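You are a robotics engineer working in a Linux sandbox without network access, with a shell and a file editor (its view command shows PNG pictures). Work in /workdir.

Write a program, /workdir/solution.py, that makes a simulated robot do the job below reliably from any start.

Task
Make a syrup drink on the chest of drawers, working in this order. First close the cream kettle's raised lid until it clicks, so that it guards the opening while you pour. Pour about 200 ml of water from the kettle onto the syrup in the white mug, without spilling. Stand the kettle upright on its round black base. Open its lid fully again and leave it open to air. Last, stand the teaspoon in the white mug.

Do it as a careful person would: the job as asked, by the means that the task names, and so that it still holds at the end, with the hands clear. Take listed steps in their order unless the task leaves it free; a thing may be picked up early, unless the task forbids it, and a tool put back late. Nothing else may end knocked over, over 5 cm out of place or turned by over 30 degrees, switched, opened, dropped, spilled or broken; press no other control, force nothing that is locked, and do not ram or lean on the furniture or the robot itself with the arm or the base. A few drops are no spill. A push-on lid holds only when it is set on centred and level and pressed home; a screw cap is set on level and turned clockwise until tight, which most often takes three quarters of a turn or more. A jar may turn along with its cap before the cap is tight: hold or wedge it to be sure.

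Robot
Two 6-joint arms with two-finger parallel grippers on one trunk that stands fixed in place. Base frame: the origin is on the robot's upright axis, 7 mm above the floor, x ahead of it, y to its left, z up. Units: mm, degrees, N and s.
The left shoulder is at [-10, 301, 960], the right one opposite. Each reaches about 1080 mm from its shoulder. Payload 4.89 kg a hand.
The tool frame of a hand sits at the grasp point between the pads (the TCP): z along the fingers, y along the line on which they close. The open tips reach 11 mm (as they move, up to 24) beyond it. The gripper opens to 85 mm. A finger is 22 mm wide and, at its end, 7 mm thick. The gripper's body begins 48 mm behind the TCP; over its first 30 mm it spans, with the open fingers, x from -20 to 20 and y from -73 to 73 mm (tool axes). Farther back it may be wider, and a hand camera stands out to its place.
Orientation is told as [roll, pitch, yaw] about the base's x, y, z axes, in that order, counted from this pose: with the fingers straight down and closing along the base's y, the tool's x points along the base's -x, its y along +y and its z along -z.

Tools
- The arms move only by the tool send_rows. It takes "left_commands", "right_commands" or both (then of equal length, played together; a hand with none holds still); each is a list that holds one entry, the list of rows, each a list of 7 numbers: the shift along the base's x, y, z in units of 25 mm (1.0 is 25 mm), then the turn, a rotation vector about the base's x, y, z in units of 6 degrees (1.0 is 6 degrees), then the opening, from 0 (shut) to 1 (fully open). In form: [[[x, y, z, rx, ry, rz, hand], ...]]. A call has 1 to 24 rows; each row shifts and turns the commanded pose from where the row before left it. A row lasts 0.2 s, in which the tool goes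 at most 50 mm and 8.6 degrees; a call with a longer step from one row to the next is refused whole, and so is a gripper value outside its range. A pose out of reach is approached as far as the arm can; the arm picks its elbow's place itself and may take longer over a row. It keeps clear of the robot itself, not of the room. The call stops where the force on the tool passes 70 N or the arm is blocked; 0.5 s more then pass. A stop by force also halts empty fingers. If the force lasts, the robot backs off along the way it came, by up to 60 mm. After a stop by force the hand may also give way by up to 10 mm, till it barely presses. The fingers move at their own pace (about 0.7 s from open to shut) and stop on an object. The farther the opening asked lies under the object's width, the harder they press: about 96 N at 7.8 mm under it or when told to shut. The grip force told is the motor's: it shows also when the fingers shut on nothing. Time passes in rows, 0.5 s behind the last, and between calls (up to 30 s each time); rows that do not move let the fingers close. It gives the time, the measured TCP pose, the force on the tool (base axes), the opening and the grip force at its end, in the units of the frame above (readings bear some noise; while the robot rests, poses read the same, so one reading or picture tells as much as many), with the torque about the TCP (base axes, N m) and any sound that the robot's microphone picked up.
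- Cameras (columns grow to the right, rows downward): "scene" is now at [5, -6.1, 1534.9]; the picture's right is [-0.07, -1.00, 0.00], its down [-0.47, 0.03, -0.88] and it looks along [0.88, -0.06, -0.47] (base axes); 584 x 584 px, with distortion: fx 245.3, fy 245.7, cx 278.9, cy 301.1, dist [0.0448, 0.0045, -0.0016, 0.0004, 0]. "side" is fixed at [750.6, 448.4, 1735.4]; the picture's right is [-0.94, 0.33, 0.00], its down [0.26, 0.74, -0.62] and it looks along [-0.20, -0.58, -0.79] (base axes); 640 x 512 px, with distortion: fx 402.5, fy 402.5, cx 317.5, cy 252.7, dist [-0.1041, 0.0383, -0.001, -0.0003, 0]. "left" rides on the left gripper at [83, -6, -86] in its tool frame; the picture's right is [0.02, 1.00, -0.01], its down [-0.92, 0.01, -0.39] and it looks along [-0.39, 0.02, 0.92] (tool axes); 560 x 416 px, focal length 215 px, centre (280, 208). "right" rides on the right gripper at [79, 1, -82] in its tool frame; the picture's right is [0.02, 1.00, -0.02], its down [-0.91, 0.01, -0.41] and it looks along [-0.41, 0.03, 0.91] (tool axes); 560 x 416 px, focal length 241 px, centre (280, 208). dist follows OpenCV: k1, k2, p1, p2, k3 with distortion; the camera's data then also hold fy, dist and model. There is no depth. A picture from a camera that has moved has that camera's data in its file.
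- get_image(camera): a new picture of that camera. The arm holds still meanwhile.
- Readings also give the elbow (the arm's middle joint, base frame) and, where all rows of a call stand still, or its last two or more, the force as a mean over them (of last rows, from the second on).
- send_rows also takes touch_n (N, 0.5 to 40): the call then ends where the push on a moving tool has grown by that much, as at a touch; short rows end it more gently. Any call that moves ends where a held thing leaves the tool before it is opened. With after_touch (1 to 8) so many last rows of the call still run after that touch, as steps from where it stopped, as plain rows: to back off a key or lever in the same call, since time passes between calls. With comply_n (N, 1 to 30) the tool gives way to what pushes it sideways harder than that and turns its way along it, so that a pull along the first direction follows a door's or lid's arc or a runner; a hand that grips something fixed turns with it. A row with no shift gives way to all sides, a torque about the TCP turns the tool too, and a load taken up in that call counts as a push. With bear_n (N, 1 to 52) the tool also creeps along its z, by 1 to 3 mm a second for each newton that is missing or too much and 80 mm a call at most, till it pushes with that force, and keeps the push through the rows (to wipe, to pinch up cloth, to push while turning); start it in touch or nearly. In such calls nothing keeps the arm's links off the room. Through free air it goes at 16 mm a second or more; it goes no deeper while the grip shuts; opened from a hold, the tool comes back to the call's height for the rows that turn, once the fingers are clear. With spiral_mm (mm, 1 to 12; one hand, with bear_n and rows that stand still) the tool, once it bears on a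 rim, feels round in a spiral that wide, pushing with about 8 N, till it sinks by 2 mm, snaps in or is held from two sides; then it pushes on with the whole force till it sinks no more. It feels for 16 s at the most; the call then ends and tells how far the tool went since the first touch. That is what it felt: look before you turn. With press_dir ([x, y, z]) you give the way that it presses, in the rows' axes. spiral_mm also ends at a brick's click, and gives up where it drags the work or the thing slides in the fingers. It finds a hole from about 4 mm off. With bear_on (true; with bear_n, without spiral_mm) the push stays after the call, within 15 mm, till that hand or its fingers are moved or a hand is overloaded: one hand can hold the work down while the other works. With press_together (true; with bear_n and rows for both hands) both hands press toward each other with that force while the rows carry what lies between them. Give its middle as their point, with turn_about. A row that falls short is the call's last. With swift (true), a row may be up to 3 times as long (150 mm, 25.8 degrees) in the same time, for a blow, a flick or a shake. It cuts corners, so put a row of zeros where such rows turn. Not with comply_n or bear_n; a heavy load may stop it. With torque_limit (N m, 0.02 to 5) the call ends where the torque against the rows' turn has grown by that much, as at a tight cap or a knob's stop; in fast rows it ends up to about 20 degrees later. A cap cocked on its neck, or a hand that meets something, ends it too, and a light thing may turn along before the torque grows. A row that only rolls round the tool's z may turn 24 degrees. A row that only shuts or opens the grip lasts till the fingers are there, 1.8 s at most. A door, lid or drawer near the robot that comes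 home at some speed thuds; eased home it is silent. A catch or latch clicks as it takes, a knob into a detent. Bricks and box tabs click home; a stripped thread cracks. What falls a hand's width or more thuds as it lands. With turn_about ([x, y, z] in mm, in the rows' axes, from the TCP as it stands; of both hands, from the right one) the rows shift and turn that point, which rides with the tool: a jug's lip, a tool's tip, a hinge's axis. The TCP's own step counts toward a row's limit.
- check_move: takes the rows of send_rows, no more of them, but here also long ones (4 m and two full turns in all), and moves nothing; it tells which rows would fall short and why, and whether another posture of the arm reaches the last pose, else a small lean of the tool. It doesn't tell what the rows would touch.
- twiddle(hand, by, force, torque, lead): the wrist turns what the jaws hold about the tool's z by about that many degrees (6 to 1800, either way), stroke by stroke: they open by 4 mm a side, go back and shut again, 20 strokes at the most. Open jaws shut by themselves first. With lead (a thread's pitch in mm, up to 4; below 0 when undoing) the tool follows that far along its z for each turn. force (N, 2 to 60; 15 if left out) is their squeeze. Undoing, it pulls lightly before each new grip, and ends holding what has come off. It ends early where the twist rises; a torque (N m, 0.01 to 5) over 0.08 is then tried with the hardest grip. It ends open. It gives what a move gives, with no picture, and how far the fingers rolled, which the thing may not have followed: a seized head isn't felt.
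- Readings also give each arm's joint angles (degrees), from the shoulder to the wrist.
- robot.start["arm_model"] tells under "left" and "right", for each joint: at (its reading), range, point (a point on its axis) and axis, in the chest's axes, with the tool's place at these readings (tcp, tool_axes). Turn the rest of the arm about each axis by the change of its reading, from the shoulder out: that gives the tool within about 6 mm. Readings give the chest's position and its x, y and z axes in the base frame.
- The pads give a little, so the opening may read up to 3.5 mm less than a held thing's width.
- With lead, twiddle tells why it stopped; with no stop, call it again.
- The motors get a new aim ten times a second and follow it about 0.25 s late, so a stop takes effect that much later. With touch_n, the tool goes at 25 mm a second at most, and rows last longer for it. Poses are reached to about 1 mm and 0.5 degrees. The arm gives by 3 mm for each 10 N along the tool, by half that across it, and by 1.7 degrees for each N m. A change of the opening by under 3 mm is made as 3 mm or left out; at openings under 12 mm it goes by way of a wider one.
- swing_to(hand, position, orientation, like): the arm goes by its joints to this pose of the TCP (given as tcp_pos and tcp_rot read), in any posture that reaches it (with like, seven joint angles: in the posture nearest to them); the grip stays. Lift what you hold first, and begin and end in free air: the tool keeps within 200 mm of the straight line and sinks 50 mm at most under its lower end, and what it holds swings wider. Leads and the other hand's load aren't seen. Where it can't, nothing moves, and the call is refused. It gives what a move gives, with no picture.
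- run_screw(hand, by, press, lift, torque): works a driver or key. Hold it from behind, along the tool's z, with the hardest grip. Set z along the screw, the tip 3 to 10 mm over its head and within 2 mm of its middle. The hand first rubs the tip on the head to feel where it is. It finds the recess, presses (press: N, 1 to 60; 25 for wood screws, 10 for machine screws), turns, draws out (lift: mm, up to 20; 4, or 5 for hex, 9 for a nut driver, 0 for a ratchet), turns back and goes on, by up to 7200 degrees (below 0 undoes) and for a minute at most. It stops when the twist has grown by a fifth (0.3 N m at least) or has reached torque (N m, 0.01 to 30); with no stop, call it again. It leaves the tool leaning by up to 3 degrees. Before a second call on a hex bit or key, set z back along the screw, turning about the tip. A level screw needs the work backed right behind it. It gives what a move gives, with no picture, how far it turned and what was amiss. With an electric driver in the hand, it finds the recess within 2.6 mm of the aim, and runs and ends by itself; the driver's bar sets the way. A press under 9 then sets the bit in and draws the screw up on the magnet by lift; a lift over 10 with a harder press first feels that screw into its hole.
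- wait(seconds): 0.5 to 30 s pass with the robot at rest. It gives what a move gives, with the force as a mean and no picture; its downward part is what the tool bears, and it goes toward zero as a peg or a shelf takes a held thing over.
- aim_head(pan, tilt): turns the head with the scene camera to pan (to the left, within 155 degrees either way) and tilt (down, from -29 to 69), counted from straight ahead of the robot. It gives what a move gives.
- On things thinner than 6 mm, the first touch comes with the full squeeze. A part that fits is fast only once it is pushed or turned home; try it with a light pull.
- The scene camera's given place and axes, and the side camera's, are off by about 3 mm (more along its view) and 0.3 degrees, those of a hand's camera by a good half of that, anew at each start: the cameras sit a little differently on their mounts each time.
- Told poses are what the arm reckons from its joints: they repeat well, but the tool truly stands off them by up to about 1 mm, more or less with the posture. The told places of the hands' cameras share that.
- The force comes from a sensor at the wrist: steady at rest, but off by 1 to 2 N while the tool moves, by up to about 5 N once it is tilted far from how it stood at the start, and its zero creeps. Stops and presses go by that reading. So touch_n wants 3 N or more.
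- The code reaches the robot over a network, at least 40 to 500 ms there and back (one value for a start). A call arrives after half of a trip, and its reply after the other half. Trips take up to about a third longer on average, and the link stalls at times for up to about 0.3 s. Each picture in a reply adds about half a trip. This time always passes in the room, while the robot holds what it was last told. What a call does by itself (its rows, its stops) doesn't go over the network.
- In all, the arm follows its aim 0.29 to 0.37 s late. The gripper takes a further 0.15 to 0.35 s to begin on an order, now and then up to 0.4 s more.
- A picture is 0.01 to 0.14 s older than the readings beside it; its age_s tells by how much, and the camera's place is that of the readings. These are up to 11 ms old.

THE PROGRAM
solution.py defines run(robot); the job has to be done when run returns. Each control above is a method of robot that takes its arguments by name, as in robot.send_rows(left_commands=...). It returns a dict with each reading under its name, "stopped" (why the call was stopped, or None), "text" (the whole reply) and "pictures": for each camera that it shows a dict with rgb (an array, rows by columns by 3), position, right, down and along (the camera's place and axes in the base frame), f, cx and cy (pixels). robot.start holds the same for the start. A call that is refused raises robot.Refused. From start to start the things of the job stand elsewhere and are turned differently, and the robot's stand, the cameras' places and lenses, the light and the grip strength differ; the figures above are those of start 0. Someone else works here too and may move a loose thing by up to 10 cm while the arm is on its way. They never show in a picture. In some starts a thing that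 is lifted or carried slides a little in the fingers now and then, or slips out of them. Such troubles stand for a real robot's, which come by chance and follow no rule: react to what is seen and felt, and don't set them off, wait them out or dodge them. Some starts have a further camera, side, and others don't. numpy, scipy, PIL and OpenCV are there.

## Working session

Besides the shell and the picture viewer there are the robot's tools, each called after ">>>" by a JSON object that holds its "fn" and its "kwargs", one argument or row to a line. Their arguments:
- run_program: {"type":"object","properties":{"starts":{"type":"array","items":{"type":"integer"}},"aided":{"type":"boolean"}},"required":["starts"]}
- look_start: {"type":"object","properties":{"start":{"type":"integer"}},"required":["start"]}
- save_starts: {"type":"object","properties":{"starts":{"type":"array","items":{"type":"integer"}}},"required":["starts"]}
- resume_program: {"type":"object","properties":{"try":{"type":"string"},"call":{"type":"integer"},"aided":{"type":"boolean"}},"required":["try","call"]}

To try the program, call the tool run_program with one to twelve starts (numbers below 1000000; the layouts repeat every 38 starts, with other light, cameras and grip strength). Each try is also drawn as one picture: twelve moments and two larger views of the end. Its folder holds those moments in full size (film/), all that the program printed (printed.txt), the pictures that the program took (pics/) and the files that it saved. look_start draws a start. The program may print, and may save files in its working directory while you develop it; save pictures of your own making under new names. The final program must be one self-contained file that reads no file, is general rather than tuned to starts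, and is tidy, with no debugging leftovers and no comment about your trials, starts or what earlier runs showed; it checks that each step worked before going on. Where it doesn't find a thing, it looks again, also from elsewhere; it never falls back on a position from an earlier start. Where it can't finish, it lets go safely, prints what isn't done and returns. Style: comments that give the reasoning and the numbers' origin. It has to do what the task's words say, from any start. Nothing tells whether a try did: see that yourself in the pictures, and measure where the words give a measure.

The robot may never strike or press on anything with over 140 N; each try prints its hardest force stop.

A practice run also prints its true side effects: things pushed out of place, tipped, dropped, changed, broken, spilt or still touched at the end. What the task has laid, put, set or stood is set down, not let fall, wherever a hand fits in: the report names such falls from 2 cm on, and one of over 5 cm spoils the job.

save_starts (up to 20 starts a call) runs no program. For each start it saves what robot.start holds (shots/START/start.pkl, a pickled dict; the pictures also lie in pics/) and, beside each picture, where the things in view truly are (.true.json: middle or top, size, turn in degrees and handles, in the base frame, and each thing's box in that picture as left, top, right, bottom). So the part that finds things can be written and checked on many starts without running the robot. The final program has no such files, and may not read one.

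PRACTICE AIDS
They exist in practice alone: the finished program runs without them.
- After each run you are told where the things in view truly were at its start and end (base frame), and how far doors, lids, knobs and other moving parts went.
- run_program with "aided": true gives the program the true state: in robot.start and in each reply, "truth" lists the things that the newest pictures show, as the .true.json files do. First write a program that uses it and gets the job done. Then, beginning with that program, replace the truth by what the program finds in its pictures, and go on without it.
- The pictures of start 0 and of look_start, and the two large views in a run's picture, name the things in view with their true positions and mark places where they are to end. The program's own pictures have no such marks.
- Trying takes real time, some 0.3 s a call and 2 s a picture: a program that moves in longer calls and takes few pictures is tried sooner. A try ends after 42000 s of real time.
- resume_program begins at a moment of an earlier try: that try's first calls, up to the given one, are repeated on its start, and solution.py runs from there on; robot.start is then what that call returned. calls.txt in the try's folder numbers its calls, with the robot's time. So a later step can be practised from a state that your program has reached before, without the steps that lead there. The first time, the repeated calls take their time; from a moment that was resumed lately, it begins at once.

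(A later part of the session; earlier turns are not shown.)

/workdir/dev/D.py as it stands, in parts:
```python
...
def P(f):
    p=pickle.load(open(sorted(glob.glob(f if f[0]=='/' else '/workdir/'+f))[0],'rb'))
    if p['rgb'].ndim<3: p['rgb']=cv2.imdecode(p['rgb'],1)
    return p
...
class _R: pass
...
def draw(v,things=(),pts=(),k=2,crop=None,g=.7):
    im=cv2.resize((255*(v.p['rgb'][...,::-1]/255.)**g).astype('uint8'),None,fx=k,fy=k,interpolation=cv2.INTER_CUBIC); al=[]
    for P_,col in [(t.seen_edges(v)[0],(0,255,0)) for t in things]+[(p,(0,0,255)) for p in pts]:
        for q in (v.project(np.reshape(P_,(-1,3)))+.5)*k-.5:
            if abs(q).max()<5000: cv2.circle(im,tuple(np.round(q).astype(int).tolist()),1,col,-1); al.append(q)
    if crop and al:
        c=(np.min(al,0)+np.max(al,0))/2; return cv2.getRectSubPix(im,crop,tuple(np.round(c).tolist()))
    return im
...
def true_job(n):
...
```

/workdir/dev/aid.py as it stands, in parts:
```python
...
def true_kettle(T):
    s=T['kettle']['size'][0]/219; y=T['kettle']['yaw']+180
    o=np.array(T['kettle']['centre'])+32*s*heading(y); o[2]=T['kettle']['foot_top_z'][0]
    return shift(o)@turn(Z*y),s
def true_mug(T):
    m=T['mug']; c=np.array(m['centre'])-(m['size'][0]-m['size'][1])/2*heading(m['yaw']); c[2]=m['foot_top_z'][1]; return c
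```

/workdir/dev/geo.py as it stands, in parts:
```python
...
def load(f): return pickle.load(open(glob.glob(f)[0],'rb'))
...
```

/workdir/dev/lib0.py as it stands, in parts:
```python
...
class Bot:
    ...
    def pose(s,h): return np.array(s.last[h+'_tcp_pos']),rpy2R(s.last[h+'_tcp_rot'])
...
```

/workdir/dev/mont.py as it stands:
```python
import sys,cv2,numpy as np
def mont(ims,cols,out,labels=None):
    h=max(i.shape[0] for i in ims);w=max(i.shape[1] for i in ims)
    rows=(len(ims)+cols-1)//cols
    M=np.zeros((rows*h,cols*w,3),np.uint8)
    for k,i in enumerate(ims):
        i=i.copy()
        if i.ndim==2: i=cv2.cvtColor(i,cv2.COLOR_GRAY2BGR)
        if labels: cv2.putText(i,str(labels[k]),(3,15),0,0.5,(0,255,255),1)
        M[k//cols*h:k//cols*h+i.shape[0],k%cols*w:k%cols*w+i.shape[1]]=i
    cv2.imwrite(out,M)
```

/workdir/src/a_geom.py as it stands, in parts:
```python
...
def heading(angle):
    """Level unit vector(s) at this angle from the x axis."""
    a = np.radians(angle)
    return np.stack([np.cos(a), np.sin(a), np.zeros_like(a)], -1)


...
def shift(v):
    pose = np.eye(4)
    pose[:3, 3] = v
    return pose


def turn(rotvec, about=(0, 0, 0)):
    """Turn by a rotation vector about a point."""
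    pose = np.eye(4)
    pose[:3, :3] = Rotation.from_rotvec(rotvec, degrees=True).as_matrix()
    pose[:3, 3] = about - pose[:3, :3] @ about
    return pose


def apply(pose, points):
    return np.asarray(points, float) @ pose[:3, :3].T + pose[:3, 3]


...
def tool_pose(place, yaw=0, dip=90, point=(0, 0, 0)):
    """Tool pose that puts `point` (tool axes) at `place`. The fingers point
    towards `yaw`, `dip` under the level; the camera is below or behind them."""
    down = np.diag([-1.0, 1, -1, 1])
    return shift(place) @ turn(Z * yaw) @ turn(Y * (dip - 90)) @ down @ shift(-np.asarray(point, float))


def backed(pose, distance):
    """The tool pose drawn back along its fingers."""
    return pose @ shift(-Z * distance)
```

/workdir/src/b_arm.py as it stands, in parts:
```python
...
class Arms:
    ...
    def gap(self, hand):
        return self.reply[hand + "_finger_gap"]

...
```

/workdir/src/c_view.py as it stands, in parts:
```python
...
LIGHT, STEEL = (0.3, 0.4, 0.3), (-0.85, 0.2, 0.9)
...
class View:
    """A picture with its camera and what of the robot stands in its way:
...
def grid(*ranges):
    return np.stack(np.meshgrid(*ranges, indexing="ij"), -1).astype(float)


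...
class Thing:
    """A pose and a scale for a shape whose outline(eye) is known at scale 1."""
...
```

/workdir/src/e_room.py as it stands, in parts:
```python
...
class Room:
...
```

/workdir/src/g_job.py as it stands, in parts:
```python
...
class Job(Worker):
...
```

```bash
cd /workdir && sed -n 290,520p src/g_job.py; cat dev/D.py dev/vp.py dev/L.sh
```

```text
            level = self.read_level()
            if level is not None:
                if self.syrup is None:
                    self.syrup = level
                self.poured = (level - self.syrup) * np.pi * MUG_BORE**2 * self.room.scale**3 / 1000
                log('poured', round(self.poured))
                return
            self.arms.wait(0.5)
        raise Disturbed("the level in the mug cannot be seen")

    def tip(self, tilt, spin=6):
        tilts = np.linspace(self.room.kettle.tilt, tilt, 4)[1:]
        self.carry([self.pour_pose(self.pour_yaw, step) for step in tilts], spin=spin)

    def let_run(self, amount):
        """Holds still for 4 s, or until this much will have run out. The wrist
        weighs to 2 ml at rest but only to 30 ml across a move, so it counts from
        the first reading on. About 12 ml leave before that one, and the stream
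        lasts for another one and a half readings after the last."""
        start, weights = self.arms.reply["t"], []
        while self.arms.reply["t"] < start + 4:
            self.arms.wait(0.5)
            weights.append(-self.arms.force("right")[2] / 9.81e-3)
            if len(weights) > 1 and 12 + weights[0] - weights[-1] + 1.5 * (weights[-2] - weights[-1]) > amount:
                break
        log('ran', round(amount), (weights[0] - np.array(weights)).round())

    def bring_kettle(self):
        if self.hold is None:
            self.lift_kettle()
        self.see_hold(self.look(*CAMERAS))
        self.pour_yaw = self.plan_pour()
        poses = [self.pour_pose(self.pour_yaw, tilt) for tilt in POUR_TILTS]
        self.watch_mug(self.kettle_way(poses[0])[::3] + poses[::2])
        self.measure_water()
        WEIGH(self)
        for share in (0.5, 1):  # with a look at the mug half way
            way = self.kettle_way(self.pour_pose(self.pour_yaw, POUR_TILTS[0]))
            self.carry(way[:int(share * len(way))])
            self.read_level()
        if not self.see_hold(self.look(*CAMERAS)):
            raise Disturbed("the kettle is not seen in the hand")

    def pour(self):
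        """Tilts until the water runs, then pours in portions. After each the
        kettle tips back a little, so that the stream stops and the level shows."""
        self.bring_kettle()
        tilt, running, dry = 45.0, False, self.read_level()
        while self.poured < WATER - 12:
            before, missing = self.poured, WATER - self.poured
            needed = missing / (ML_PER_DEGREE * self.room.scale**3)
            step = min(needed, 5) if running else min(needed / 2, 5 if tilt < 64 else 3)
            tilt += step
            if tilt > POUR_TILTS[-1]:
                raise Unfinished(f"the kettle is empty after {self.poured:.0f} ml")
            self.tip(tilt)
            if not running:
                level = self.read_level()
                if level is not None and level < (dry or self.syrup) + 2:
                    self.see_hold(self.look(*HANDS))
                    continue
                # The water began to run during this step or just before: go on to two thirds of the way.
                tilt += 0.65 * needed - step
                missing *= 0.6
                self.tip(tilt)
            self.let_run(missing)
            self.tip(tilt - 7, spin=20)
            self.measure_water()
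            self.see_hold(self.look(*HANDS))
            running = running or self.poured > before + 10
        self.carry_home()
        self.measure_water()
        WEIGH(self)

    # --- The spoon -----------------------------------------------------------

    def spoon_stands(self, grip):
        """Tool poses that stand the spoon, taken at `grip`, on the mug's floor; the best first."""
        room, stands = self.room, []
        tip = spoon_point(SPOON_HALF) * room.scale
        for yaw, slope in itertools.product(range(0, 360, 15), (72, 84)):
            foot = room.mug.at(6 * Z) + 45 * np.cos(np.radians(slope)) * heading(yaw)
            pose = shift(foot) @ turn(Z * yaw) @ turn(Y * slope) @ shift(-tip) @ grip
            gap = min(self.gap("left", shift(rise * Z) @ pose, SPOON_OPENING - 6, ("spoon", "load")) for rise in (0, 115))
            if gap > 4:
                joints = joints_for("left", pose)
                spare = np.minimum(joints - JOINT_RANGE[:, 0], JOINT_RANGE[:, 1] - joints).min()
                arm = self.gap("left", pose, SPOON_OPENING, ("spoon", "load", "mug"))
                stands.append((min(gap, 12) + min(arm, 35) / 2 + min(spare, 30) / 5, pose))
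        return sorted(stands, key=lambda stand: -stand[0])

    def plan_spoon_grip(self):
        """The tool's pose in the spoon's frame. The fingers' rear corner meets the
        top 42 mm behind the spoon's middle, so that they end above the drink. They
        lean towards the bowl, and to the side only where a neighbour is close."""
        spoon, options = self.room.spoon, []
        for lean, cant, flip in itertools.product((20, 8, 32, -5), (0, -6, 6, -12, 12), (180, 0)):
            grip = turn(X * cant) @ tool_pose(-42 * spoon.scale * X, 0, 90 - lean, (11, 0, 24)) @ turn(Z * flip)
            gap = min(self.gap("left", backed(spoon.pose @ grip, distance), SPOON_OPENING, ("spoon", "top"))
                      for distance in (0, 35, 70, 110))
            if gap > -3:
                options.append((min(gap, 25) - abs(lean - 14) / 5 - 0.8 * abs(cant), grip, (lean, cant, flip, round(gap))))
        options = sorted(options, key=lambda option: -option[0])[:12]
        options = [(merit + stand[0], grip, dbg) for merit, grip, dbg in options for stand in self.spoon_stands(grip)[:1]]
        if not options:
            raise Unfinished("there is no room to take the spoon")
        log('grip', max(options, key=lambda option: option[0])[::2])
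        return max(options, key=lambda option: option[0])[1]

    def pick_spoon(self):
        room = self.room
        if not self.scan(lambda seen: room.find_mug(seen) and room.find_spoon(seen)):
            raise Unfinished("the spoon was not found")
        grip = self.plan_spoon_grip()
        self.travel("left", backed(room.spoon.pose @ grip, 110), KETTLE_OPENING)
        for distance in (110, 45):
            self.move("left", [backed(room.spoon.pose @ grip, distance)], speed=80)
            seen = room.spoon.fitted(self.look("left"), upright(4, 3, 1), (8, 6, 4, 2.5, 2))
            log('spoon', round(seen.match, 2), *difference(room.spoon.pose, seen.pose))
            if seen.match < 0.5 or np.linalg.norm(seen.place - room.spoon.place) > 8:
                raise Disturbed("the spoon was moved")
            room.spoon = seen
        self.move("left", [shift(7 * Z) @ room.spoon.pose @ grip], speed=50, opening=SPOON_OPENING)
        for _ in range(3):  # the noise of the force may end a try early
            above = self.arms.pose["left"][2, 3] - (room.spoon.pose @ grip)[2, 3]
            if above > 3:
                self.arms.feel("left", -(above + 8) * Z, 5, step=1.0)
        self.move("left", [shift(0.6 * Z) @ self.arms.measured("left")])  # the tips go that much further as they shut
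        self.spoon_place = self.arms.pose["left"]
        self.arms.grip("left", 0)
        self.move("left", [backed(self.spoon_place, 40)], speed=50)
        if not 3 < self.arms.gap("left") < 13:
            raise Disturbed("the fingers missed the spoon")
        middles = apply(np.linalg.inv(grip), spoon_point(np.linspace(-60, 56, 6)) * room.scale)
        self.load["left"], room.spoon = np.c_[middles, np.full(6, 14)], None
        return grip

    def stand_spoon(self):
        room = self.room
        self.travel("right", PARKED["right"], FULL_OPENING)
        grip = self.pick_spoon()
        for _ in range(3):
            stands = [pose for _, pose in self.spoon_stands(grip)[:8]]
            stand = next((pose for pose in stands if self.route("left", shift(115 * Z) @ pose)), None)
            if stand is None:
                raise Disturbed("the spoon cannot be brought to the mug")
            self.travel("left", shift(115 * Z) @ stand)
            views, aim = self.look(*CAMERAS), room.mug.place
            mug = room.mug.fitted(room.behind(views, "kettle"), upright(6), (9, 6, 4, 2.5, 2))
            log('mug', round(mug.match, 2), mug.place - aim)
            if mug.match > 0.55 and np.linalg.norm(mug.place - aim) < 7:
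                break
            if not room.find_mug(views):
                raise Disturbed("the mug was moved")
        else:
            raise Disturbed("the mug does not stay in place")
        self.move("left", [shift(105 * Z) @ stand])
        self.arms.feel("left", -93 * Z, 6, step=5.0)
        if self.arms.pose["left"][2, 3] > stand[2, 3] + 25:
            raise Disturbed("the spoon met the mug's rim")
        self.arms.feel("left", (stand[2, 3] - 5 - self.arms.pose["left"][2, 3]) * Z, 3, step=1.0)
        self.drop_spoon()
        self.travel("left", tool_pose(room.mug.at(MUG_HEIGHT * Z) + (-20, 0, 220)), FULL_OPENING)
        self.look("left")
        self.overlook()
        self.look("left")

    def drop_spoon(self):
        self.arms.grip("left", SPOON_OPENING - 6)
        self.load["left"], self.spoon_place = np.zeros((0, 4)), None
        self.back_off("left", 70)

    # --- Order and trouble -----------------------------------------------------

    def recover(self, step):
        """Frees the hands as far as needed and looks at everything anew."""
        room = self.room
        if step == self.stand_spoon:
            self.let_go()
        elif self.hold is not None:
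            self.carry_home()
            self.scan(lambda seen: room.find_mug(seen) and room.find_others(seen))
        else:
            self.let_go()
            room.kettle, _ = self.find_kettle()
            reading = self.read_lid()
            room.lid = reading and min(reading + LID_OPEN - (self.open_reading or LID_OPEN), LID_OPEN)

    def let_go(self):
        """Sets down what is held where it came from, and opens the hands."""
        if self.hold is not None:
            self.carry_home()
            self.lower_kettle()
        elif self.arms.opening["right"] < KETTLE_OPENING + 1:
            self.leave_kettle()
        if self.spoon_place is not None and self.arms.gap("left") > 3:
            self.travel("left", backed(self.spoon_place, 40))
            self.move("left", [shift(Z) @ self.spoon_place], speed=40)
        if self.spoon_place is not None:
            self.drop_spoon()

    def work(self):
        steps = [(self.survey, "find the things"), (self.close_lid, "close the lid"), (self.pour, "pour the water"),
                 (self.seat_kettle, "stand the kettle on its base"), (self.open_lid, "open the lid"),
                 (self.stand_spoon, "stand the spoon in the mug")]
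        steps = [s for s in steps if s[0].__name__ not in SKIP]
        try:
            while steps:
                self.insist(steps[0][0])
                steps.pop(0)
        except (Unfinished, self.robot.Refused) as trouble:
            print(f"Not done: {', '.join(name for _, name in steps)} ({trouble}).")
            self.let_go()
        for hand in HANDS:
            self.travel(hand, PARKED[hand], FULL_OPENING)

    def insist(self, step, tries=5):
        for left in reversed(range(tries)):
            try:
                log('==', step.__name__); self.robot.tag = step.__name__[:5]
                return step()
            except Disturbed as trouble:
                print(f"Again: {trouble}.")
                if not left or self.room is None:
                    raise
                self.recover(step)


# dev loader: all src + helpers
DBG=[]
import glob,pickle,sys,os,time
sys.path.insert(0,'/workdir/dev')
from mont import mont
for _f in sorted(glob.glob('/workdir/src/*.py')): exec(compile(open(_f).read(),_f,'exec'))
exec(open('/workdir/dev/aid.py').read())
def P(f):
    p=pickle.load(open(sorted(glob.glob(f if f[0]=='/' else '/workdir/'+f))[0],'rb'))
    if p['rgb'].ndim<3: p['rgb']=cv2.imdecode(p['rgb'],1)
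    return p
R8=sorted(glob.glob('/workdir/runs/008*'))
class _R: pass
def V(f):
    p=P(f) if isinstance(f,str) else f; r=_R(); r.start=p['read']; A=Arms(r); c=p['cam']
    balls=np.vstack([A.balls(h) for h in HANDS if h!=c]); balls[:,3]=np.maximum(balls[:,3],16)
    v=View(c,p,balls,*((A.measured(c),A.gap(c)) if c in HANDS else ())); v.p=p; v.T=p['truth']; v.A=A; return v
def draw(v,things=(),pts=(),k=2,crop=None,g=.7):
    im=cv2.resize((255*(v.p['rgb'][...,::-1]/255.)**g).astype('uint8'),None,fx=k,fy=k,interpolation=cv2.INTER_CUBIC); al=[]
    for P_,col in [(t.seen_edges(v)[0],(0,255,0)) for t in things]+[(p,(0,0,255)) for p in pts]:
        for q in (v.project(np.reshape(P_,(-1,3)))+.5)*k-.5:
            if abs(q).max()<5000: cv2.circle(im,tuple(np.round(q).astype(int).tolist()),1,col,-1); al.append(q)
    if crop and al:
        c=(np.min(al,0)+np.max(al,0))/2; return cv2.getRectSubPix(im,crop,tuple(np.round(c).tolist()))
    return im
def err(t,K,s):
    d,r=difference(K,t.pose); return np.r_[d,r,100*(t.scale/s-1),100*t.match]
def calib(outline,q0,views,truth,reach=(5,4,3,3)):
    q=np.array(q0,float)
    for rc in reach:
        J=[];O=[];W=[]
        for v in views:
            K,s=truth(v.T); p,a=Thing(lambda e:outline(e,*q),K,s).seen_edges(v)
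            if not len(p): continue
            o,c=v.edges(p,a,rc); ps=[Thing(lambda e:outline(e,*(q+d)),K,s).seen_edges(v)[0] for d in np.eye(len(q))*1e-4]
            if any(len(x)!=len(p) for x in ps): continue
            J.append(np.array([((x-p)*a).sum(1)*1e4 for x in ps]).T); O.append(o); W.append((c>.08)/(1+(o/1.5)**2))
        J=np.vstack(J);O=np.concatenate(O);W=np.concatenate(W); q+=np.linalg.solve(J.T*W@J+np.eye(len(q)),J.T@(W*O))
    print(q,'mad',round(np.median(abs(O[W>0])),2),'found',round((W>0).mean(),2)); return q
def true_job(n):
    import json
    T={}
    for f in glob.glob(f'/workdir/shots/{n}/pics/*.true.json'):
        for t in json.load(open(f))['things']: T[t['name']]=t
    K,s=true_kettle(T); k=Thing(kettle_outline,K,s); top=K@turn(-90*Z)@shift(np.array([36,192,-16])*s); z=top[2,3]; room=Room(k,top,651*s)
    at=lambda n:np.r_[T[n]['centre'][:2],z]
    room.others={a:at(b) for a,b in dict(flask='vacuum flask',tin='tea tin',bottle='water bottle',tumbler='tumbler').items() if b in T}
    room.mug=Thing(mug_outline,shift(np.r_[true_mug(T)[:2],z])@turn(Z*T['mug']['yaw']),s); room.spoon=Thing(spoon_outline,shift(at('teaspoon'))@turn(Z*T['teaspoon']['yaw']),s,STEEL)
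    r=_R(); r.start=P(R8[0]+'/*scene*.pkl')['read']; j=Job(r); j.room=room; j.T=T; return j
import sys,glob,pickle,cv2,os
from mont import mont
# usage: vp.py out cols scale files...
out=sys.argv[1];cols=int(sys.argv[2]);sc=float(sys.argv[3])
ims=[];lab=[]
for f in sys.argv[4:]:
    im=pickle.load(open(f,'rb'))['rgb'] if f.endswith('pkl') else cv2.imread(f)[...,::-1]
    if im.ndim<3: im=cv2.imdecode(im,1)
    im=im[...,::-1].copy()
    g=float(os.environ.get('G',1))
    if g!=1: im=(255*(im/255.)**g).astype('uint8')
    if os.environ.get('C'):
        a=[int(x) for x in os.environ['C'].split(',')]; im=im[a[1]:a[3],a[0]:a[2]]
    ims.append(cv2.resize(im,None,fx=sc,fy=sc,interpolation=cv2.INTER_CUBIC if sc>1 else cv2.INTER_AREA)); p=f.split('/'); lab.append([x for x in p if '_start' in x][0][:16]+' '+p[-1][:-4] if '_start' in f else f)
mont(ims,cols,out,lab)
# compact log
sed -e 's/, /,/g; s/; the commanded pose is now.*//; s/\.[0-9]\([],]\)/\1/1; s/\.[0-9]\([],]\)/\1/1; s/\.[0-9]\([],]\)/\1/1' | cut -c1-${W:-150}
```

```bash
cd /workdir && ls -d runs/011*; for s in 76 79; do echo "== $s"; awk '/== stand_spoon/{c++} c==1' runs/011_start$s/log.txt | sh dev/L.sh | head -40; done
```

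```text
runs/011_start76
runs/011_start77
runs/011_start79
runs/011_start80
runs/011_start82
runs/011_start92
runs/011_start95
runs/011_start96
== 76
== stand_spoon
  #52 93.0 r [400,-380,1281] F [0.6,0.0,0.5] g 85.2 0
  #53 94.8 l [717,148,1171] F [0.3,0.4,-0.3] g 85.2 0
  #55 97.0 l [693,-40,1171] F [0.5,0.7,0.5] g 85.2 0
grip (np.float64(43.039512925314085),(32,12,180,21))
  #57 103.3 l [801,230,887] F [1.0,1.3,0.1] g 50.3 0
  #58 104.3 l [801,230,887] F [0.95,1.34,0.27] g 50.3 0
spoon 0.84 [-1.   0.3 -0] [ 0.   0.  -0]
  #60 106.3 l [813,197,833] F [-0.4,1.3,0.4] g 50.3 0
spoon 0.89 [-0.3 -0.3 -0] [-0.   0.  -0]
  #62 108.1 l [821,173,802] F [-0.3,1.5,0.4] g 26.4 0
  #63 110.6 l [821,173,799] F [-0.2,0.9,0.7] g 26.4 0 stopped in row 9 (left hand): the force on the tool changed by as much as was asked; the c
  #64 111.6 l [821,173,799] F [-0.1,1.3,0.1] g 26.4 0
  #65 113.6 l [821,173,799] F [-0.15,1.42,-0.22] g 0.0 39
  #66 115.2 l [814,193,832] F [0.6,1.9,0.1] g 0.0 39
  #67 116.8 l [814,193,832] F [0.56,1.67,0.05] g 20.1 0
  #68 118.6 l [802,230,890] F [0.0,0.5,-0.7] g 20.1 0
== 79
== stand_spoon
  #52 94.6 r [399,-379,1280] F [-0.8,-0.3,-0.5] g 85.2 0
  #53 96.5 l [636,272,1207] F [0.4,-0.1,1.0] g 84.8 0
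  #55 98.7 l [645,81,1207] F [0.8,0.6,0.0] g 84.8 0
grip (np.float64(50.80305797449637),(20,-6,0,21))
  #57 105.8 l [741,425,935] F [-2.5,0.1,0.1] g 50.0 0
  #58 106.8 l [741,425,936] F [-2.75,-0.37,-0.04] g 50.0 0
spoon 0.86 [-1.6  0.8  0] [-0.  -0.  -1]
  #60 108.8 l [745,403,875] F [-2.3,-0.2,0.4] g 50.0 0
spoon 0.82 [-0.2  0.9  0] [-0.  -0.  -0]
  #62 110.7 l [748,388,841] F [-2.4,-0.1,0.7] g 26.0 0
  #63 113.2 l [748,389,835] F [-2.6,-0.1,1.3] g 26.0 0 stopped in row 9 (left hand): the force on the tool changed by as much as was asked; the c
  #64 114.2 l [748,389,835] F [-3.0,0.0,0.9] g 26.0 0
  #65 116.0 l [748,389,837] F [-2.72,-0.3,2.3] g 0.0 31 stopped in row 2 (left hand): the held thing left the tool
  #66 117.6 l [746,402,873] F [-2.8,-0.6,-0.9] g 0.0 31
  #67 119.2 l [746,402,873] F [-2.73,-0.69,-0.76] g 20.0 0
  #68 121.0 l [743,427,938] F [-2.7,-0.3,-0.8] g 20.0 0
```

```bash
cd /workdir && for s in 77 82 95 96; do echo "== $s"; awk '/== stand_spoon/{c++} c>=1' runs/011_start$s/log.txt | grep -v '^  #'; done; awk '/== stand_spoon/{c++} c>=1' runs/011_start77/log.txt | sh dev/L.sh | tail -22
```

```text
== 77
== stand_spoon
grip (59.3, (20, 0, 180, 48))
spoon 0.82 [-0.8 -1.5 -0.2] [ 0.  -0.   0.3]
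spoon 0.84 [-0.1 -0.3 -0.4] [-0.  0. -0.]
mug 0.87 [-1.2 -0.5  0. ]
== 82
== stand_spoon
grip (np.float64(58.9819439456285), (20, 0, 180, 113))
spoon 0.86 [-0.5 -0.8 -0.3] [-0.  -0.  -0.8]
spoon 0.11 [-3.   0.6  0.1] [0. 0. 0.]
== stand_spoon
grip (np.float64(58.981943945009505), (20, 0, 180, 47))
spoon 0.86 [-0.7 -1.7 -0.3] [-0.  -0.  -1.7]
spoon 0.86 [ 0.1 -0.4 -0.2] [-0.  -0.  -0.3]
mug 0.81 [1.2 0.2 0. ]
== 95
== stand_spoon
grip (np.float64(37.60857293088726), (8, -12, 0, 20))
spoon 0.86 [ 1.8  0.8 -0. ] [-0.  -0.  -0.5]
spoon 0.82 [ 0.3  0.2 -0. ] [ 0. -0. -0.]
== stand_spoon
grip (np.float64(57.94296364479811), (20, 0, 180, 24))
spoon 0.89 [2.3 2.2 0. ] [ 0.  -0.  -0.1]
spoon 0.89 [ 0.6  0.5 -0. ] [ 0. -0. -0.]
mug 0.9 [1.2 1.3 0. ]
== 96
== stand_spoon
grip (np.float64(58.906187881736884), (20, 0, 180, 37))
spoon 0.84 [-2.2  1.1  0.2] [-0.  -0.  -0.2]
spoon 0.8 [-0.3  0.4  0.2] [-0.  -0.  -0.4]
mug 0.86 [0.1 0.  0. ]
grip (59,(20,0,180,48))
  #57 97.4 l [777,474,950] F [0.2,-0.5,0.5] g 49.9 0
  #58 98.3 l [776,474,951] F [0.24,-0.74,0.62] g 49.9 0
spoon 0.82 [-0.8 -1.5 -0] [ 0.  -0.   0]
  #60 100.1 l [756,461,890] F [0.1,-0.7,0.8] g 49.9 0
spoon 0.84 [-0.1 -0.3 -0] [-0.  0. -0.]
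  #62 101.6 l [744,452,854] F [0.3,-0.4,1.1] g 26.0 0
  #63 104.5 l [744,452,846] F [-0.5,-0.3,1.9] g 26.0 0 stopped in row 12 (left hand): the force on the tool changed by as much as was asked; the 
  #64 105.4 l [744,452,846] F [0.1,-0.3,1.2] g 26.0 0
  #65 107.1 l [744,452,847] F [0.05,-0.45,1.68] g 8.7 64
  #66 108.5 l [755,459,885] F [0.2,-0.4,0.2] g 8.7 64
  #67 114.3 l [758,153,1054] F [0.4,-0.1,-1.8] g 8.5 64
mug 0.87 [-1.2 -0.5  0. ]
  #71 115.5 l [758,153,1044] F [0.7,0.1,-1.9] g 8.5 64
  #72 120.0 l [759,153,951] F [0.6,0.2,-1.9] g 8.5 64
  #73 124.2 l [758,154,935] F [0.9,0.5,-1.2] g 8.5 64
  #74 125.7 l [758,154,935] F [0.67,0.28,-1.48] g 20.0 0
  #75 127.4 l [698,169,965] F [0.9,0.1,-2.1] g 20.0 0
  #76 131.0 l [749,150,1138] F [-0.4,0.2,0.1] g 85.1 0
  #78 132.6 l [692,190,1222] F [0.4,-0.2,0.0] g 85.1 0
  #80 135.6 l [419,380,1279] F [0.4,0.2,0.1] g 85.1 0
  #81 136.5 r [400,-379,1279] F [0.0,0.31,-0.01] g 85.1 0
```

```bash
cd /workdir && cat > /tmp/a.py <<'E'
exec(open('/workdir/dev/D.py').read())
for s in (76,79,95,82,77):
    print(s); last=None
    for f in sorted(glob.glob(f'runs/011_start{s}/*left_stand.pkl')):
        p=P(f); t=p['truth']['teaspoon']
        cur=(t['centre'],t['yaw'],t.get('tilt'),t.get('foot_top_z'))
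        if cur!=last: print('  ',f[-20:-15],*cur)
        last=cur
print(t); print(p['truth']['tea tin'])
E
python3 /tmp/a.py; for s in 76 79 95; do echo $s; grep -A9 '^grip' runs/011_start$s/log.txt | grep -E '^grip|stopped|g (0|[0-9])\.[0-9] ' | sh dev/L.sh | cut -c1-120; done
```

```text
76
   /p054 [830.0, 129.0, 778.0] -89.0 0 [771.0, 785.0]
   /p071 [830.0, 129.0, 778.0] -90.0 3 [770.0, 785.0]
   /p088 [832.0, 129.0, 778.0] -91.0 0 [771.0, 785.0]
   /p105 [832.0, 129.0, 778.0] -92.0 5 [770.0, 786.0]
   /p122 [833.0, 129.0, 778.0] -93.0 5 [770.0, 786.0]
79
   /p054 [764.0, 352.0, 815.0] -66.0 0 [808.0, 823.0]
   /p071 [763.0, 351.0, 815.0] -60.0 0 [808.0, 823.0]
   /p088 [763.0, 350.0, 815.0] -59.0 0 [808.0, 823.0]
   /p105 [761.0, 349.0, 815.0] -57.0 0 [808.0, 823.0]
   /p122 [760.0, 348.0, 815.0] -56.0 0 [808.0, 823.0]
95
   /p054 [777.0, 308.0, 830.0] 6.0 0 [823.0, 837.0]
   /p073 [777.0, 306.0, 830.0] 9.0 2 [822.0, 838.0]
   /p089 [808.0, 145.0, 1012.0] 177.0 72 [942.0, 1082.0]
   /p098 [810.0, 145.0, 889.0] 178.0 57 [825.0, 952.0]
82
   /p054 [588.0, 382.0, 808.0] -20.0 0 [801.0, 815.0]
   /p062 [652.0, 311.0, 808.0] -21.0 0 [800.0, 815.0]
   /p066 [652.0, 312.0, 808.0] -21.0 0 [801.0, 815.0]
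   /p082 [765.0, 134.0, 985.0] -165.0 72 [917.0, 1054.0]
   /p091 [765.0, 135.0, 865.0] -164.0 57 [802.0, 928.0]
77
   /p054 [709.0, 431.0, 828.0] -148.0 0 [821.0, 835.0]
   /p068 [775.0, 149.0, 1017.0] 164.0 85 [946.0, 1089.0]
   /p077 [793.0, 145.0, 894.0] 165.0 70 [824.0, 963.0]
{'name': 'teaspoon', 'centre': [793.0, 145.0, 894.0], 'size': [142.0, 29.0, 14.0], 'yaw': 165.0, 'tilt': 70, 'foot_top_z': [824.0, 963.0], 'handles': [[799.0, 143.0, 912.0]]}
{'name': 'tea tin', 'centre': [929.0, 421.0, 878.0], 'size': [75.0, 75.0, 115.0], 'yaw': -100.0, 'tilt': 0, 'foot_top_z': [821.0, 935.0]}
76
grip (np.float64(43.039512925314085),(32,12,180,21))
  #63 110.6 l [821,173,799] F [-0.2,0.9,0.7] g 26.4 0 stopped in row 9 (left hand): the force on the tool changed by as 
  #65 113.6 l [821,173,799] F [-0.15,1.42,-0.22] g 0.0 39
grip (np.float64(42.096438476517676),(32,12,180,20))
  #80 140.1 l [824,172,799] F [0.3,0.8,0.6] g 26.4 0 stopped in row 9 (left hand): the force on the tool changed by as m
  #82 142.7 l [824,172,799] F [0.17,1.16,-0.27] g 0.0 40
grip (np.float64(40.44074661969002),(20,12,180,16))
  #97 169.1 l [826,167,799] F [0.3,1.2,1.8] g 26.4 0 stopped in row 9 (left hand): the force on the tool changed by as m
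  #99 171.7 l [826,167,799] F [0.39,1.11,0.84] g 0.0 40
grip (np.float64(37.24163684807644),(20,12,180,13))
  #114 197.9 l [827,168,799] F [0.1,0.4,1.2] g 26.0 0 stopped in row 8 (left hand): the force on the tool changed by as 
  #116 200.7 l [827,168,799] F [-0.15,0.57,0.32] g 0.0 42
grip (np.float64(35.494486107013074),(20,12,180,11))
  #131 227.0 l [829,167,799] F [0.0,1.0,2.0] g 26.4 0 stopped in row 9 (left hand): the force on the tool changed by as 
  #133 229.6 l [829,167,799] F [-0.12,0.91,0.8] g 0.0 39
79
grip (np.float64(50.80305797449637),(20,-6,0,21))
  #63 113.2 l [748,389,835] F [-2.6,-0.1,1.3] g 26.0 0 stopped in row 9 (left hand): the force on the tool changed by as
  #65 116.0 l [748,389,837] F [-2.72,-0.3,2.3] g 0.0 31 stopped in row 2 (left hand): the held thing left the tool
grip (np.float64(48.311379258660864),(20,-12,0,24))
  #80 141.8 l [748,387,837] F [-3.0,-0.5,0.9] g 26.0 0 stopped in row 9 (left hand): the force on the tool changed by as
  #82 144.4 l [748,387,837] F [-2.78,-0.2,0.29] g 0.0 29
grip (np.float64(45.563380920185466),(20,-12,0,21))
  #97 169.8 l [746,384,836] F [-2.8,-0.7,0.0] g 26.5 0 stopped in row 8 (left hand): the force on the tool changed by as
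  #99 172.6 l [746,384,837] F [-2.87,-0.44,0.15] g 0.0 29
grip (np.float64(40.93675121102289),(32,-12,0,19))
  #114 197.9 l [740,389,836] F [-4.0,-0.8,0.2] g 26.5 0 stopped in row 9 (left hand): the force on the tool changed by a
  #116 200.7 l [739,389,836] F [-3.94,-0.94,-0.13] g 0.0 29
grip (np.float64(37.43836879836402),(32,-12,0,15))
  #131 225.7 l [738,387,837] F [-4.2,-0.9,0.2] g 26.5 0 stopped in row 9 (left hand): the force on the tool changed by a
  #133 228.4 l [738,387,837] F [-4.01,-0.7,-0.32] g 0.0 28
95
grip (np.float64(37.60857293088726),(8,-12,0,20))
  #63 103.2 l [739,308,850] F [0.3,-0.3,1.3] g 25.9 0 stopped in row 8 (left hand): the force on the tool changed by as 
  #64 104.7 l [739,308,850] F [0.6,-0.3,1.1] g 25.9 0 stopped in row 5 (left hand): the force on the tool changed by as 
  #65 106.2 l [739,308,850] F [0.2,-0.3,1.0] g 25.9 0 stopped in row 5 (left hand): the force on the tool changed by as 
grip (np.float64(57.94296364479811),(20,0,180,24))
  #83 135.9 l [737,300,848] F [-1.8,-0.5,1.7] g 26.4 0 stopped in row 11 (left hand): the force on the tool changed by a
```

```bash
cd /workdir && G=0.7 python3 dev/vp.py /tmp/m.png 2 1.2 runs/011_start76/p059* runs/011_start76/p061* runs/011_start79/p061* runs/011_start82/$(ls runs/011_start82 | grep left_stand | sed -n 4p)
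```

```text
(no output)
```

View /tmp/m.png

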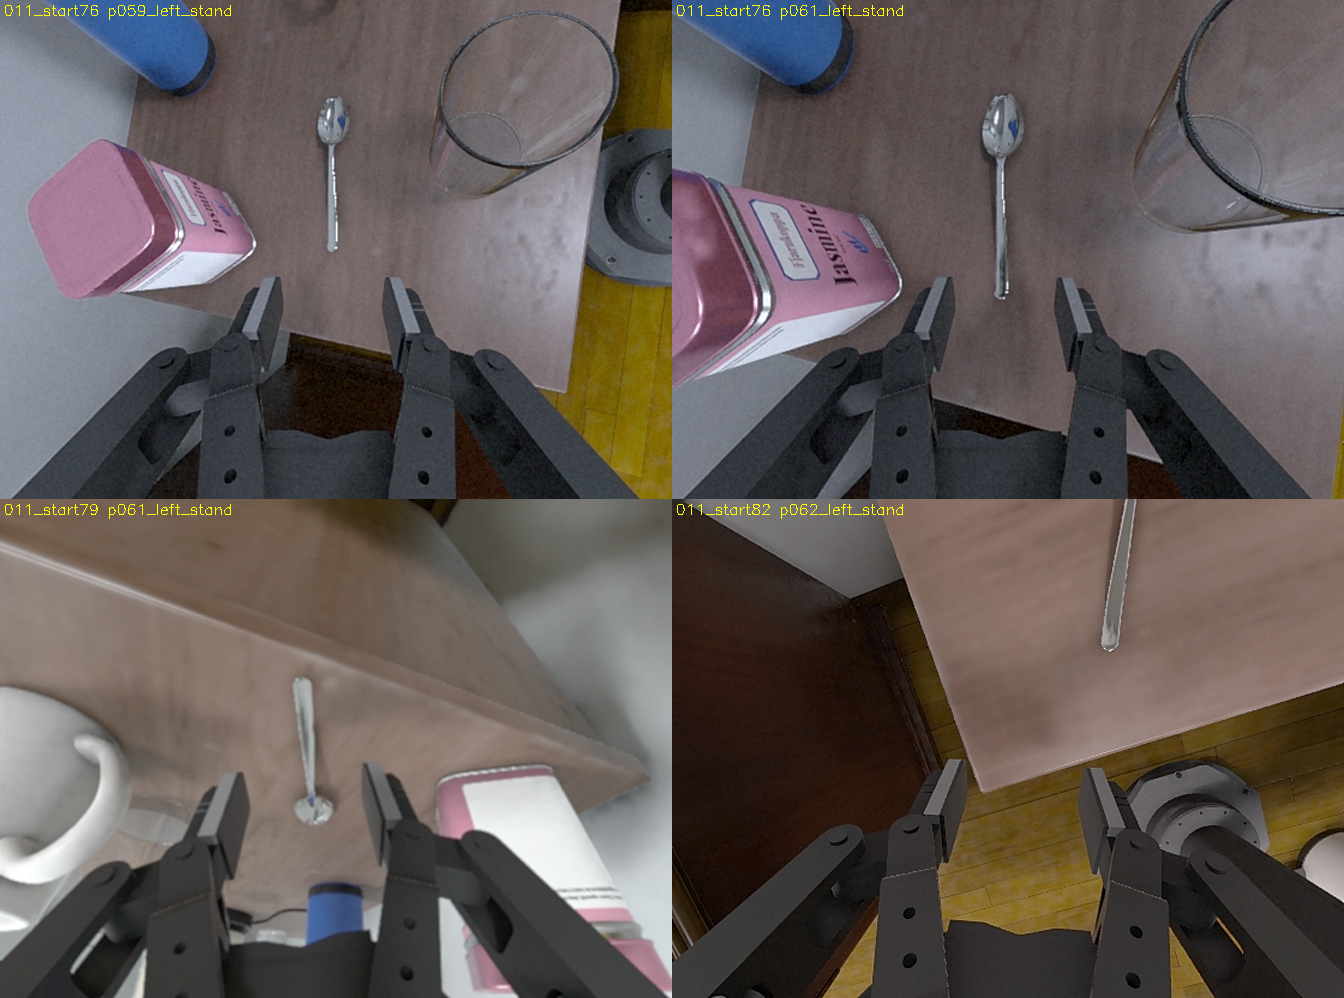

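```bash
cd /workdir && cat > /tmp/a.py <<'E'
exec(open('/workdir/dev/D.py').read())
import json
print(sorted({t['name'] for f in glob.glob('/workdir/shots/*/pics/*.true.json') for t in json.load(open(f))['things']}))
seen={}
for d in sorted(glob.glob('runs/0*')):
    fs=sorted(glob.glob(d+'/p*.pkl'))
    if len(fs)<8: continue
    try: T=pickle.load(open(fs[7],'rb'))['truth']
    except: continue
    if not isinstance(T,dict) or 'tea tin' not in T or 'teaspoon' not in T: continue
    seen[int(d.split('start')[1])]=T
for n,T in sorted(seen.items(),key=lambda a:a[0]%38):
    sp=T['teaspoon']; pts=np.array(sp['centre'])+np.linspace(-70,70,15)[:,None]*heading(sp['yaw'])
    ds=[round(np.linalg.norm((pts-T[k]['centre'])[:,:2],axis=1).min()) if k in T else None for k in ('tea tin','vacuum flask','water bottle','tumbler','mug')]
    print(n%38,n,sp['centre'][:2],sp['yaw'],T['tea tin']['centre'][:2],T['tea tin']['yaw'],ds)
pickle.dump(seen,open('/tmp/seen.pkl','wb'))
E
python3 /tmp/a.py
```

```text
['flask cup', 'kettle', 'kettle base', 'kettle lid', 'kettle switch', 'lid', 'mug', 'teaspoon', 'tumbler']
0 38 [830.0, 129.0] -89.0 [947.0, 186.0] -55.0 [118, 170, 487, 114, 131]
0 76 [830.0, 129.0] -89.0 [947.0, 186.0] -55.0 [118, 170, 487, 114, 131]
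1 39 [709.0, 431.0] -148.0 [929.0, 421.0] -101.0 [167, 330, 689, 106, 288]
1 77 [709.0, 431.0] -148.0 [929.0, 421.0] -100.0 [167, 330, 689, 106, 288]
3 41 [764.0, 352.0] -66.0 [899.0, 371.0] -52.0 [131, 223, 587, 136, 136]
3 79 [764.0, 352.0] -66.0 [899.0, 371.0] -52.0 [131, 223, 587, 136, 136]
5 43 [652.0, 243.0] -108.0 [933.0, 190.0] -136.0 [284, 279, 646, 127, 274]
6 44 [588.0, 382.0] -20.0 [793.0, 356.0] -134.0 [139, 343, 666, 157, 263]
6 82 [588.0, 382.0] -20.0 [793.0, 356.0] -134.0 [139, 343, 666, 157, 263]
9 47 [797.0, 318.0] 63.0 [917.0, 334.0] -88.0 [100, 120, 488, 130, 147]
12 50 [784.0, 294.0] 104.0 [927.0, 383.0] -131.0 [160, 89, 519, 192, 187]
16 92 [734.0, 362.0] 72.0 [859.0, 361.0] -115.0 [119, 234, 625, 67, 253]
17 55 [648.0, 338.0] -92.0 [962.0, 263.0] -121.0 [316, 294, 650, 157, 289]
18 56 [800.0, 325.0] -11.0 [839.0, 437.0] -51.0 [117, 127, 499, 136, 209]
19 95 [777.0, 308.0] 6.0 [822.0, 447.0] -34.0 [134, 112, 514, 121, 147]
20 58 [668.0, 63.0] -10.0 [856.0, 286.0] -83.0 [264, 129, 412, 145, 116]
20 96 [668.0, 63.0] -10.0 [856.0, 286.0] -83.0 [264, 129, 412, 145, 116]
24 62 [808.0, 206.0] -48.0 [885.0, 248.0] -145.0 [85, 190, 597, 212, 287]
26 64 [729.0, 270.0] 90.0 [935.0, 203.0] -104.0 [206, 249, 696, 68, 285]
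```

```bash
cd /workdir && cat >> dev/D.py <<'E'
def job_from(T):
    K,s=true_kettle(T); k=Thing(kettle_outline,K,s); top=K@turn(-90*Z)@shift(np.array([36,192,-16])*s); z=top[2,3]; room=Room(k,top,651*s)
    at=lambda n:np.r_[T[n]['centre'][:2],z]
    room.others={a:at(b) for a,b in dict(flask='vacuum flask',tin='tea tin',bottle='water bottle',tumbler='tumbler').items() if b in T}
    room.mug=Thing(mug_outline,shift(np.r_[true_mug(T)[:2],z])@turn(Z*T['mug']['yaw']),s); room.spoon=Thing(spoon_outline,shift(at('teaspoon'))@turn(Z*T['teaspoon']['yaw']),s,STEEL)
    r=_R(); r.start=P('runs/011_start76/p054*')['read']; j=Job(r); j.room=room; j.T=T; return j
E
cat > /tmp/a.py <<'E'
exec(open('/workdir/dev/D.py').read())
seen=pickle.load(open('/tmp/seen.pkl','rb'))
T=P(sorted(glob.glob('/workdir/runs/011_start80/p*.pkl'))[-1])['truth']
print({k:v['centre'] for k,v in T.items() if 'centre' in v}); seen[80]=T
seen={n%38:T for n,T in seen.items()}
leans=(-34,-22,-10,2,14,26,38,50)
for n,T in sorted(seen.items()):
    j=job_from(T); sp=j.room.spoon
    print(n,end=' ')
    for flip in (180,0):
        row=[]
        for lean in leans:
            grip=tool_pose(-36*sp.scale*X,0,90-lean,(11*np.sign(lean),0,24))@turn(Z*flip)
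            row.append(int(max(-99,min(j.gap('left',backed(sp.pose@grip,d),22,('spoon','top')) for d in (0,35,70,110)))))
        print(row,end=' ')
    print()
E
python3 /tmp/a.py;  G=0.7 python3 dev/vp.py /tmp/m.png 2 1 $(ls runs/011_start80/p*left_stand* | tail -2)
```

```text
{'kettle lid': [774.0, -303.0, 1087.0], 'kettle': [775.0, -281.0, 925.0], 'mug': [789.0, -12.0, 858.0], 'kettle base': [775.0, -249.0, 821.0], 'teaspoon': [866.0, 325.0, 816.0], 'flask cup': [991.0, 24.0, 1046.0], 'tumbler': [670.0, 75.0, 856.0], 'vacuum flask': [991.0, 24.0, 938.0], 'kettle base plug': [1054.0, -137.0, 1033.0], 'lid': [998.0, 248.0, 918.0], 'kettle switch': [675.0, -301.0, 848.0], 'water bottle': [942.0, -368.0, 918.0], 'kettle base cord': [979.0, -157.0, 854.0], 'top chest drawer': [756.0, -53.0, 686.0]}
0 [4, 1, 0, 0, -1, -1, 0, 0] [7, 1, 0, 0, -1, -1, 0, 0] 
1 [23, 33, 39, 45, 63, 39, -99, -99] [23, 49, 60, 56, 46, 39, -99, -99] 
3 [9, 12, 13, 14, 14, 13, 19, 31] [9, 12, 13, 14, 14, 13, 19, 31] 
4 [154, 152, 143, 125, -99, -99, -99, -99] [-99, -99, -99, -99, -99, -99, -99, -99] 
5 [8, 40, 68, 74, 104, 136, 162, 164] [76, 110, 139, 145, 161, 161, 162, 164] 
6 [-1, 31, 63, 68, 96, 127, 155, -99] [61, 97, 119, 118, 132, 147, 155, -99] 
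9 [-4, 6, 15, 15, 14, 14, 14, 1] [-4, 6, 15, 15, 14, 14, 14, 1] 
12 [39, 44, 31, 30, -5, -19, -19, -99] [35, 15, 5, 4, -5, -19, -19, -99] 
16 [0, 4, 15, 15, 9, -7, -19, -28] [0, 4, 15, 0, -12, -7, -19, -28] 
17 [35, 70, 98, 103, 133, 164, 195, 201] [102, 138, 168, 174, 193, 195, 198, 201] 
18 [-99, -2, 1, 0, 9, 20, 11, -2] [-99, -2, 1, 0, 9, 20, 11, -2] 
19 [-99, -99, -99, -99, -99, -99, -99, -99] [-99, 20, 24, 19, 0, -6, -8, -10] 
20 [-99, -99, 31, 37, 37, 37, 37, 37] [1, 27, 38, 39, 37, 37, 37, 37] 
24 [-99, -19, -14, -13, 0, 7, 21, 23] [-99, -19, -14, -13, 0, 7, 21, 23] 
26 [24, 22, 15, 21, 1, -14, -21, -25] [24, 22, 12, -4, -10, -14, -21, -25] 
```

View /tmp/m.png

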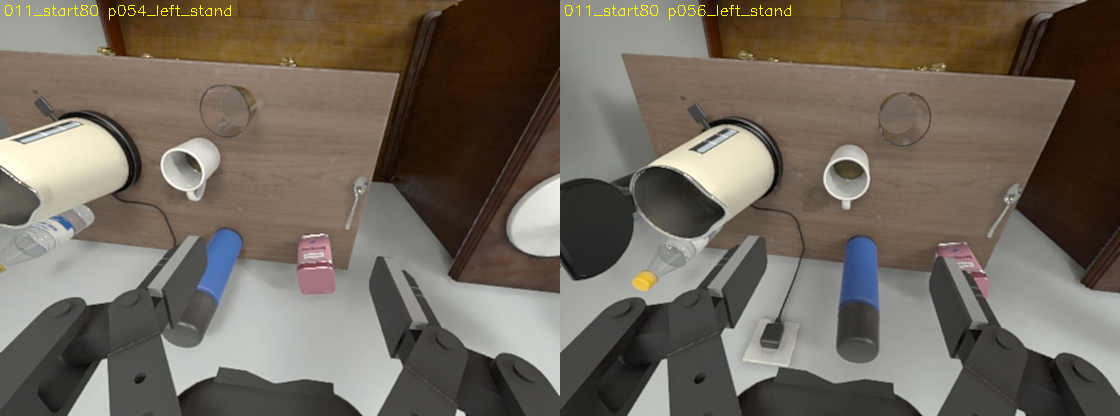

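```bash
cd /workdir && G=0.7 python3 dev/vp.py /tmp/m.png 3 0.8 $(for n in 0 4 9 16 24 31; do ls shots/$n/pics/*scene.png; done)
```

```text
(no output)
```

View /tmp/m.png

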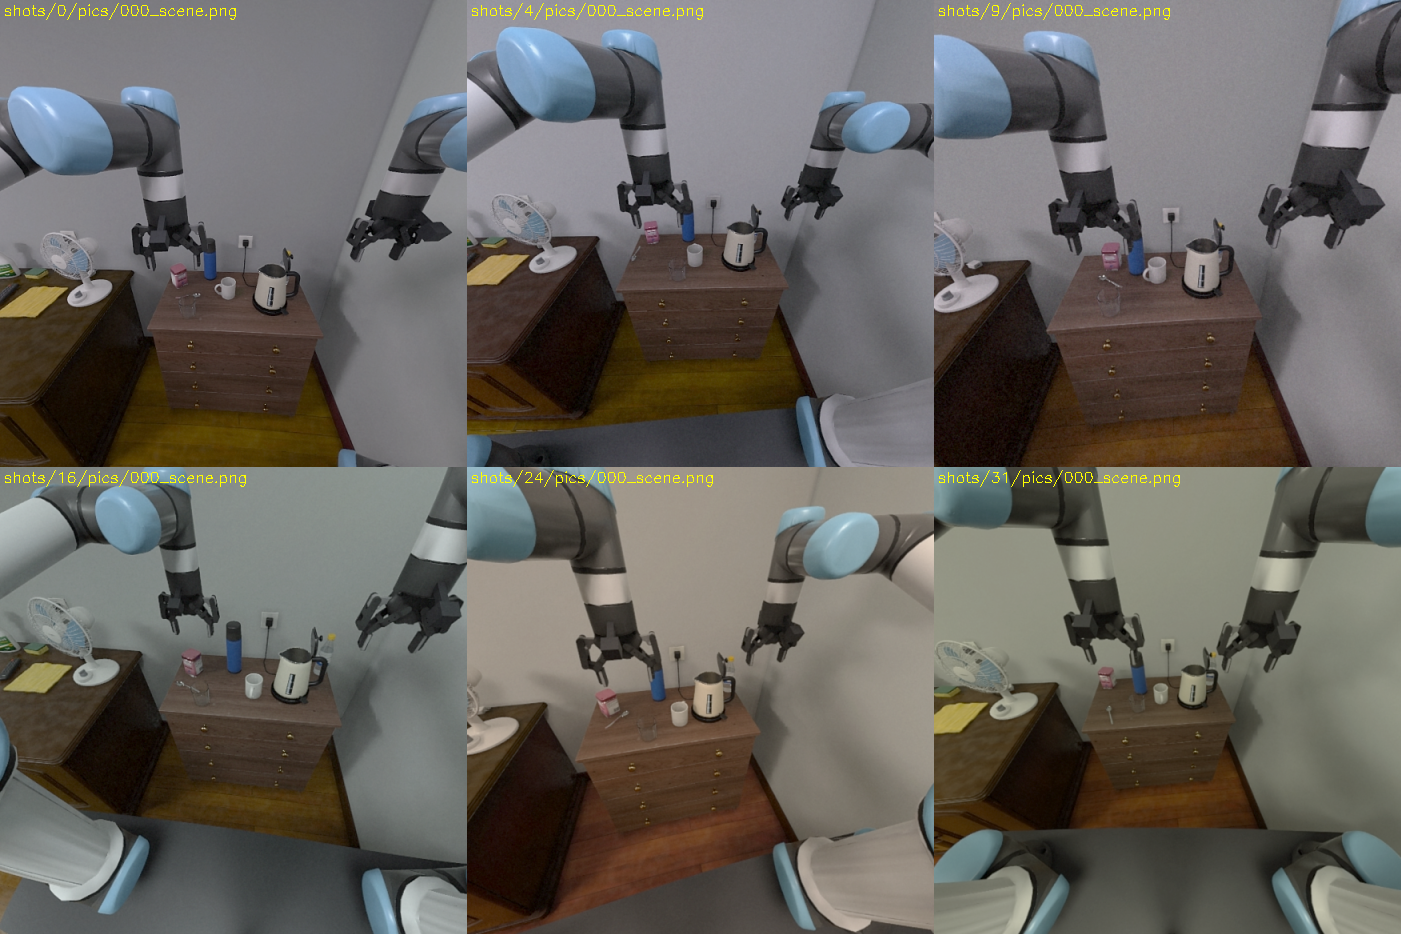

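```bash
cd /workdir && cat > /tmp/a.py <<'E'
exec(open('/workdir/dev/D.py').read())
ims=[]
for n in (0,4,9,16,24,31):
    j=true_job(n); st=pickle.load(open(f'shots/{n}/start.pkl','rb')); p=st['pictures']['scene']; v=View('scene',p,np.zeros((0,4))); v.p=p
    s=j.room.scale
    pts=[apply(j.room.top,grid(np.arange(-224,225,16),l,0).reshape(-1,3)*s) for l in (399,599,699,799)]
    pts+=[apply(j.room.top,grid(a,699,np.arange(0,401,20)).reshape(-1,3)*s) for a in (0,)]
    ims.append(draw(v,pts=pts,crop=(460,460)))
mont(ims,3,'/tmp/m.png',['']*6)
T=P('runs/011_start80/p054*')['truth']; print(T.keys())
E
python3 /tmp/a.py
```

```text
dict_keys(['kettle lid', 'kettle', 'mug', 'kettle base', 'teaspoon', 'flask cup', 'tumbler', 'vacuum flask', 'kettle base plug', 'lid', 'kettle switch', 'water bottle', 'kettle base cord', 'top chest drawer'])
```

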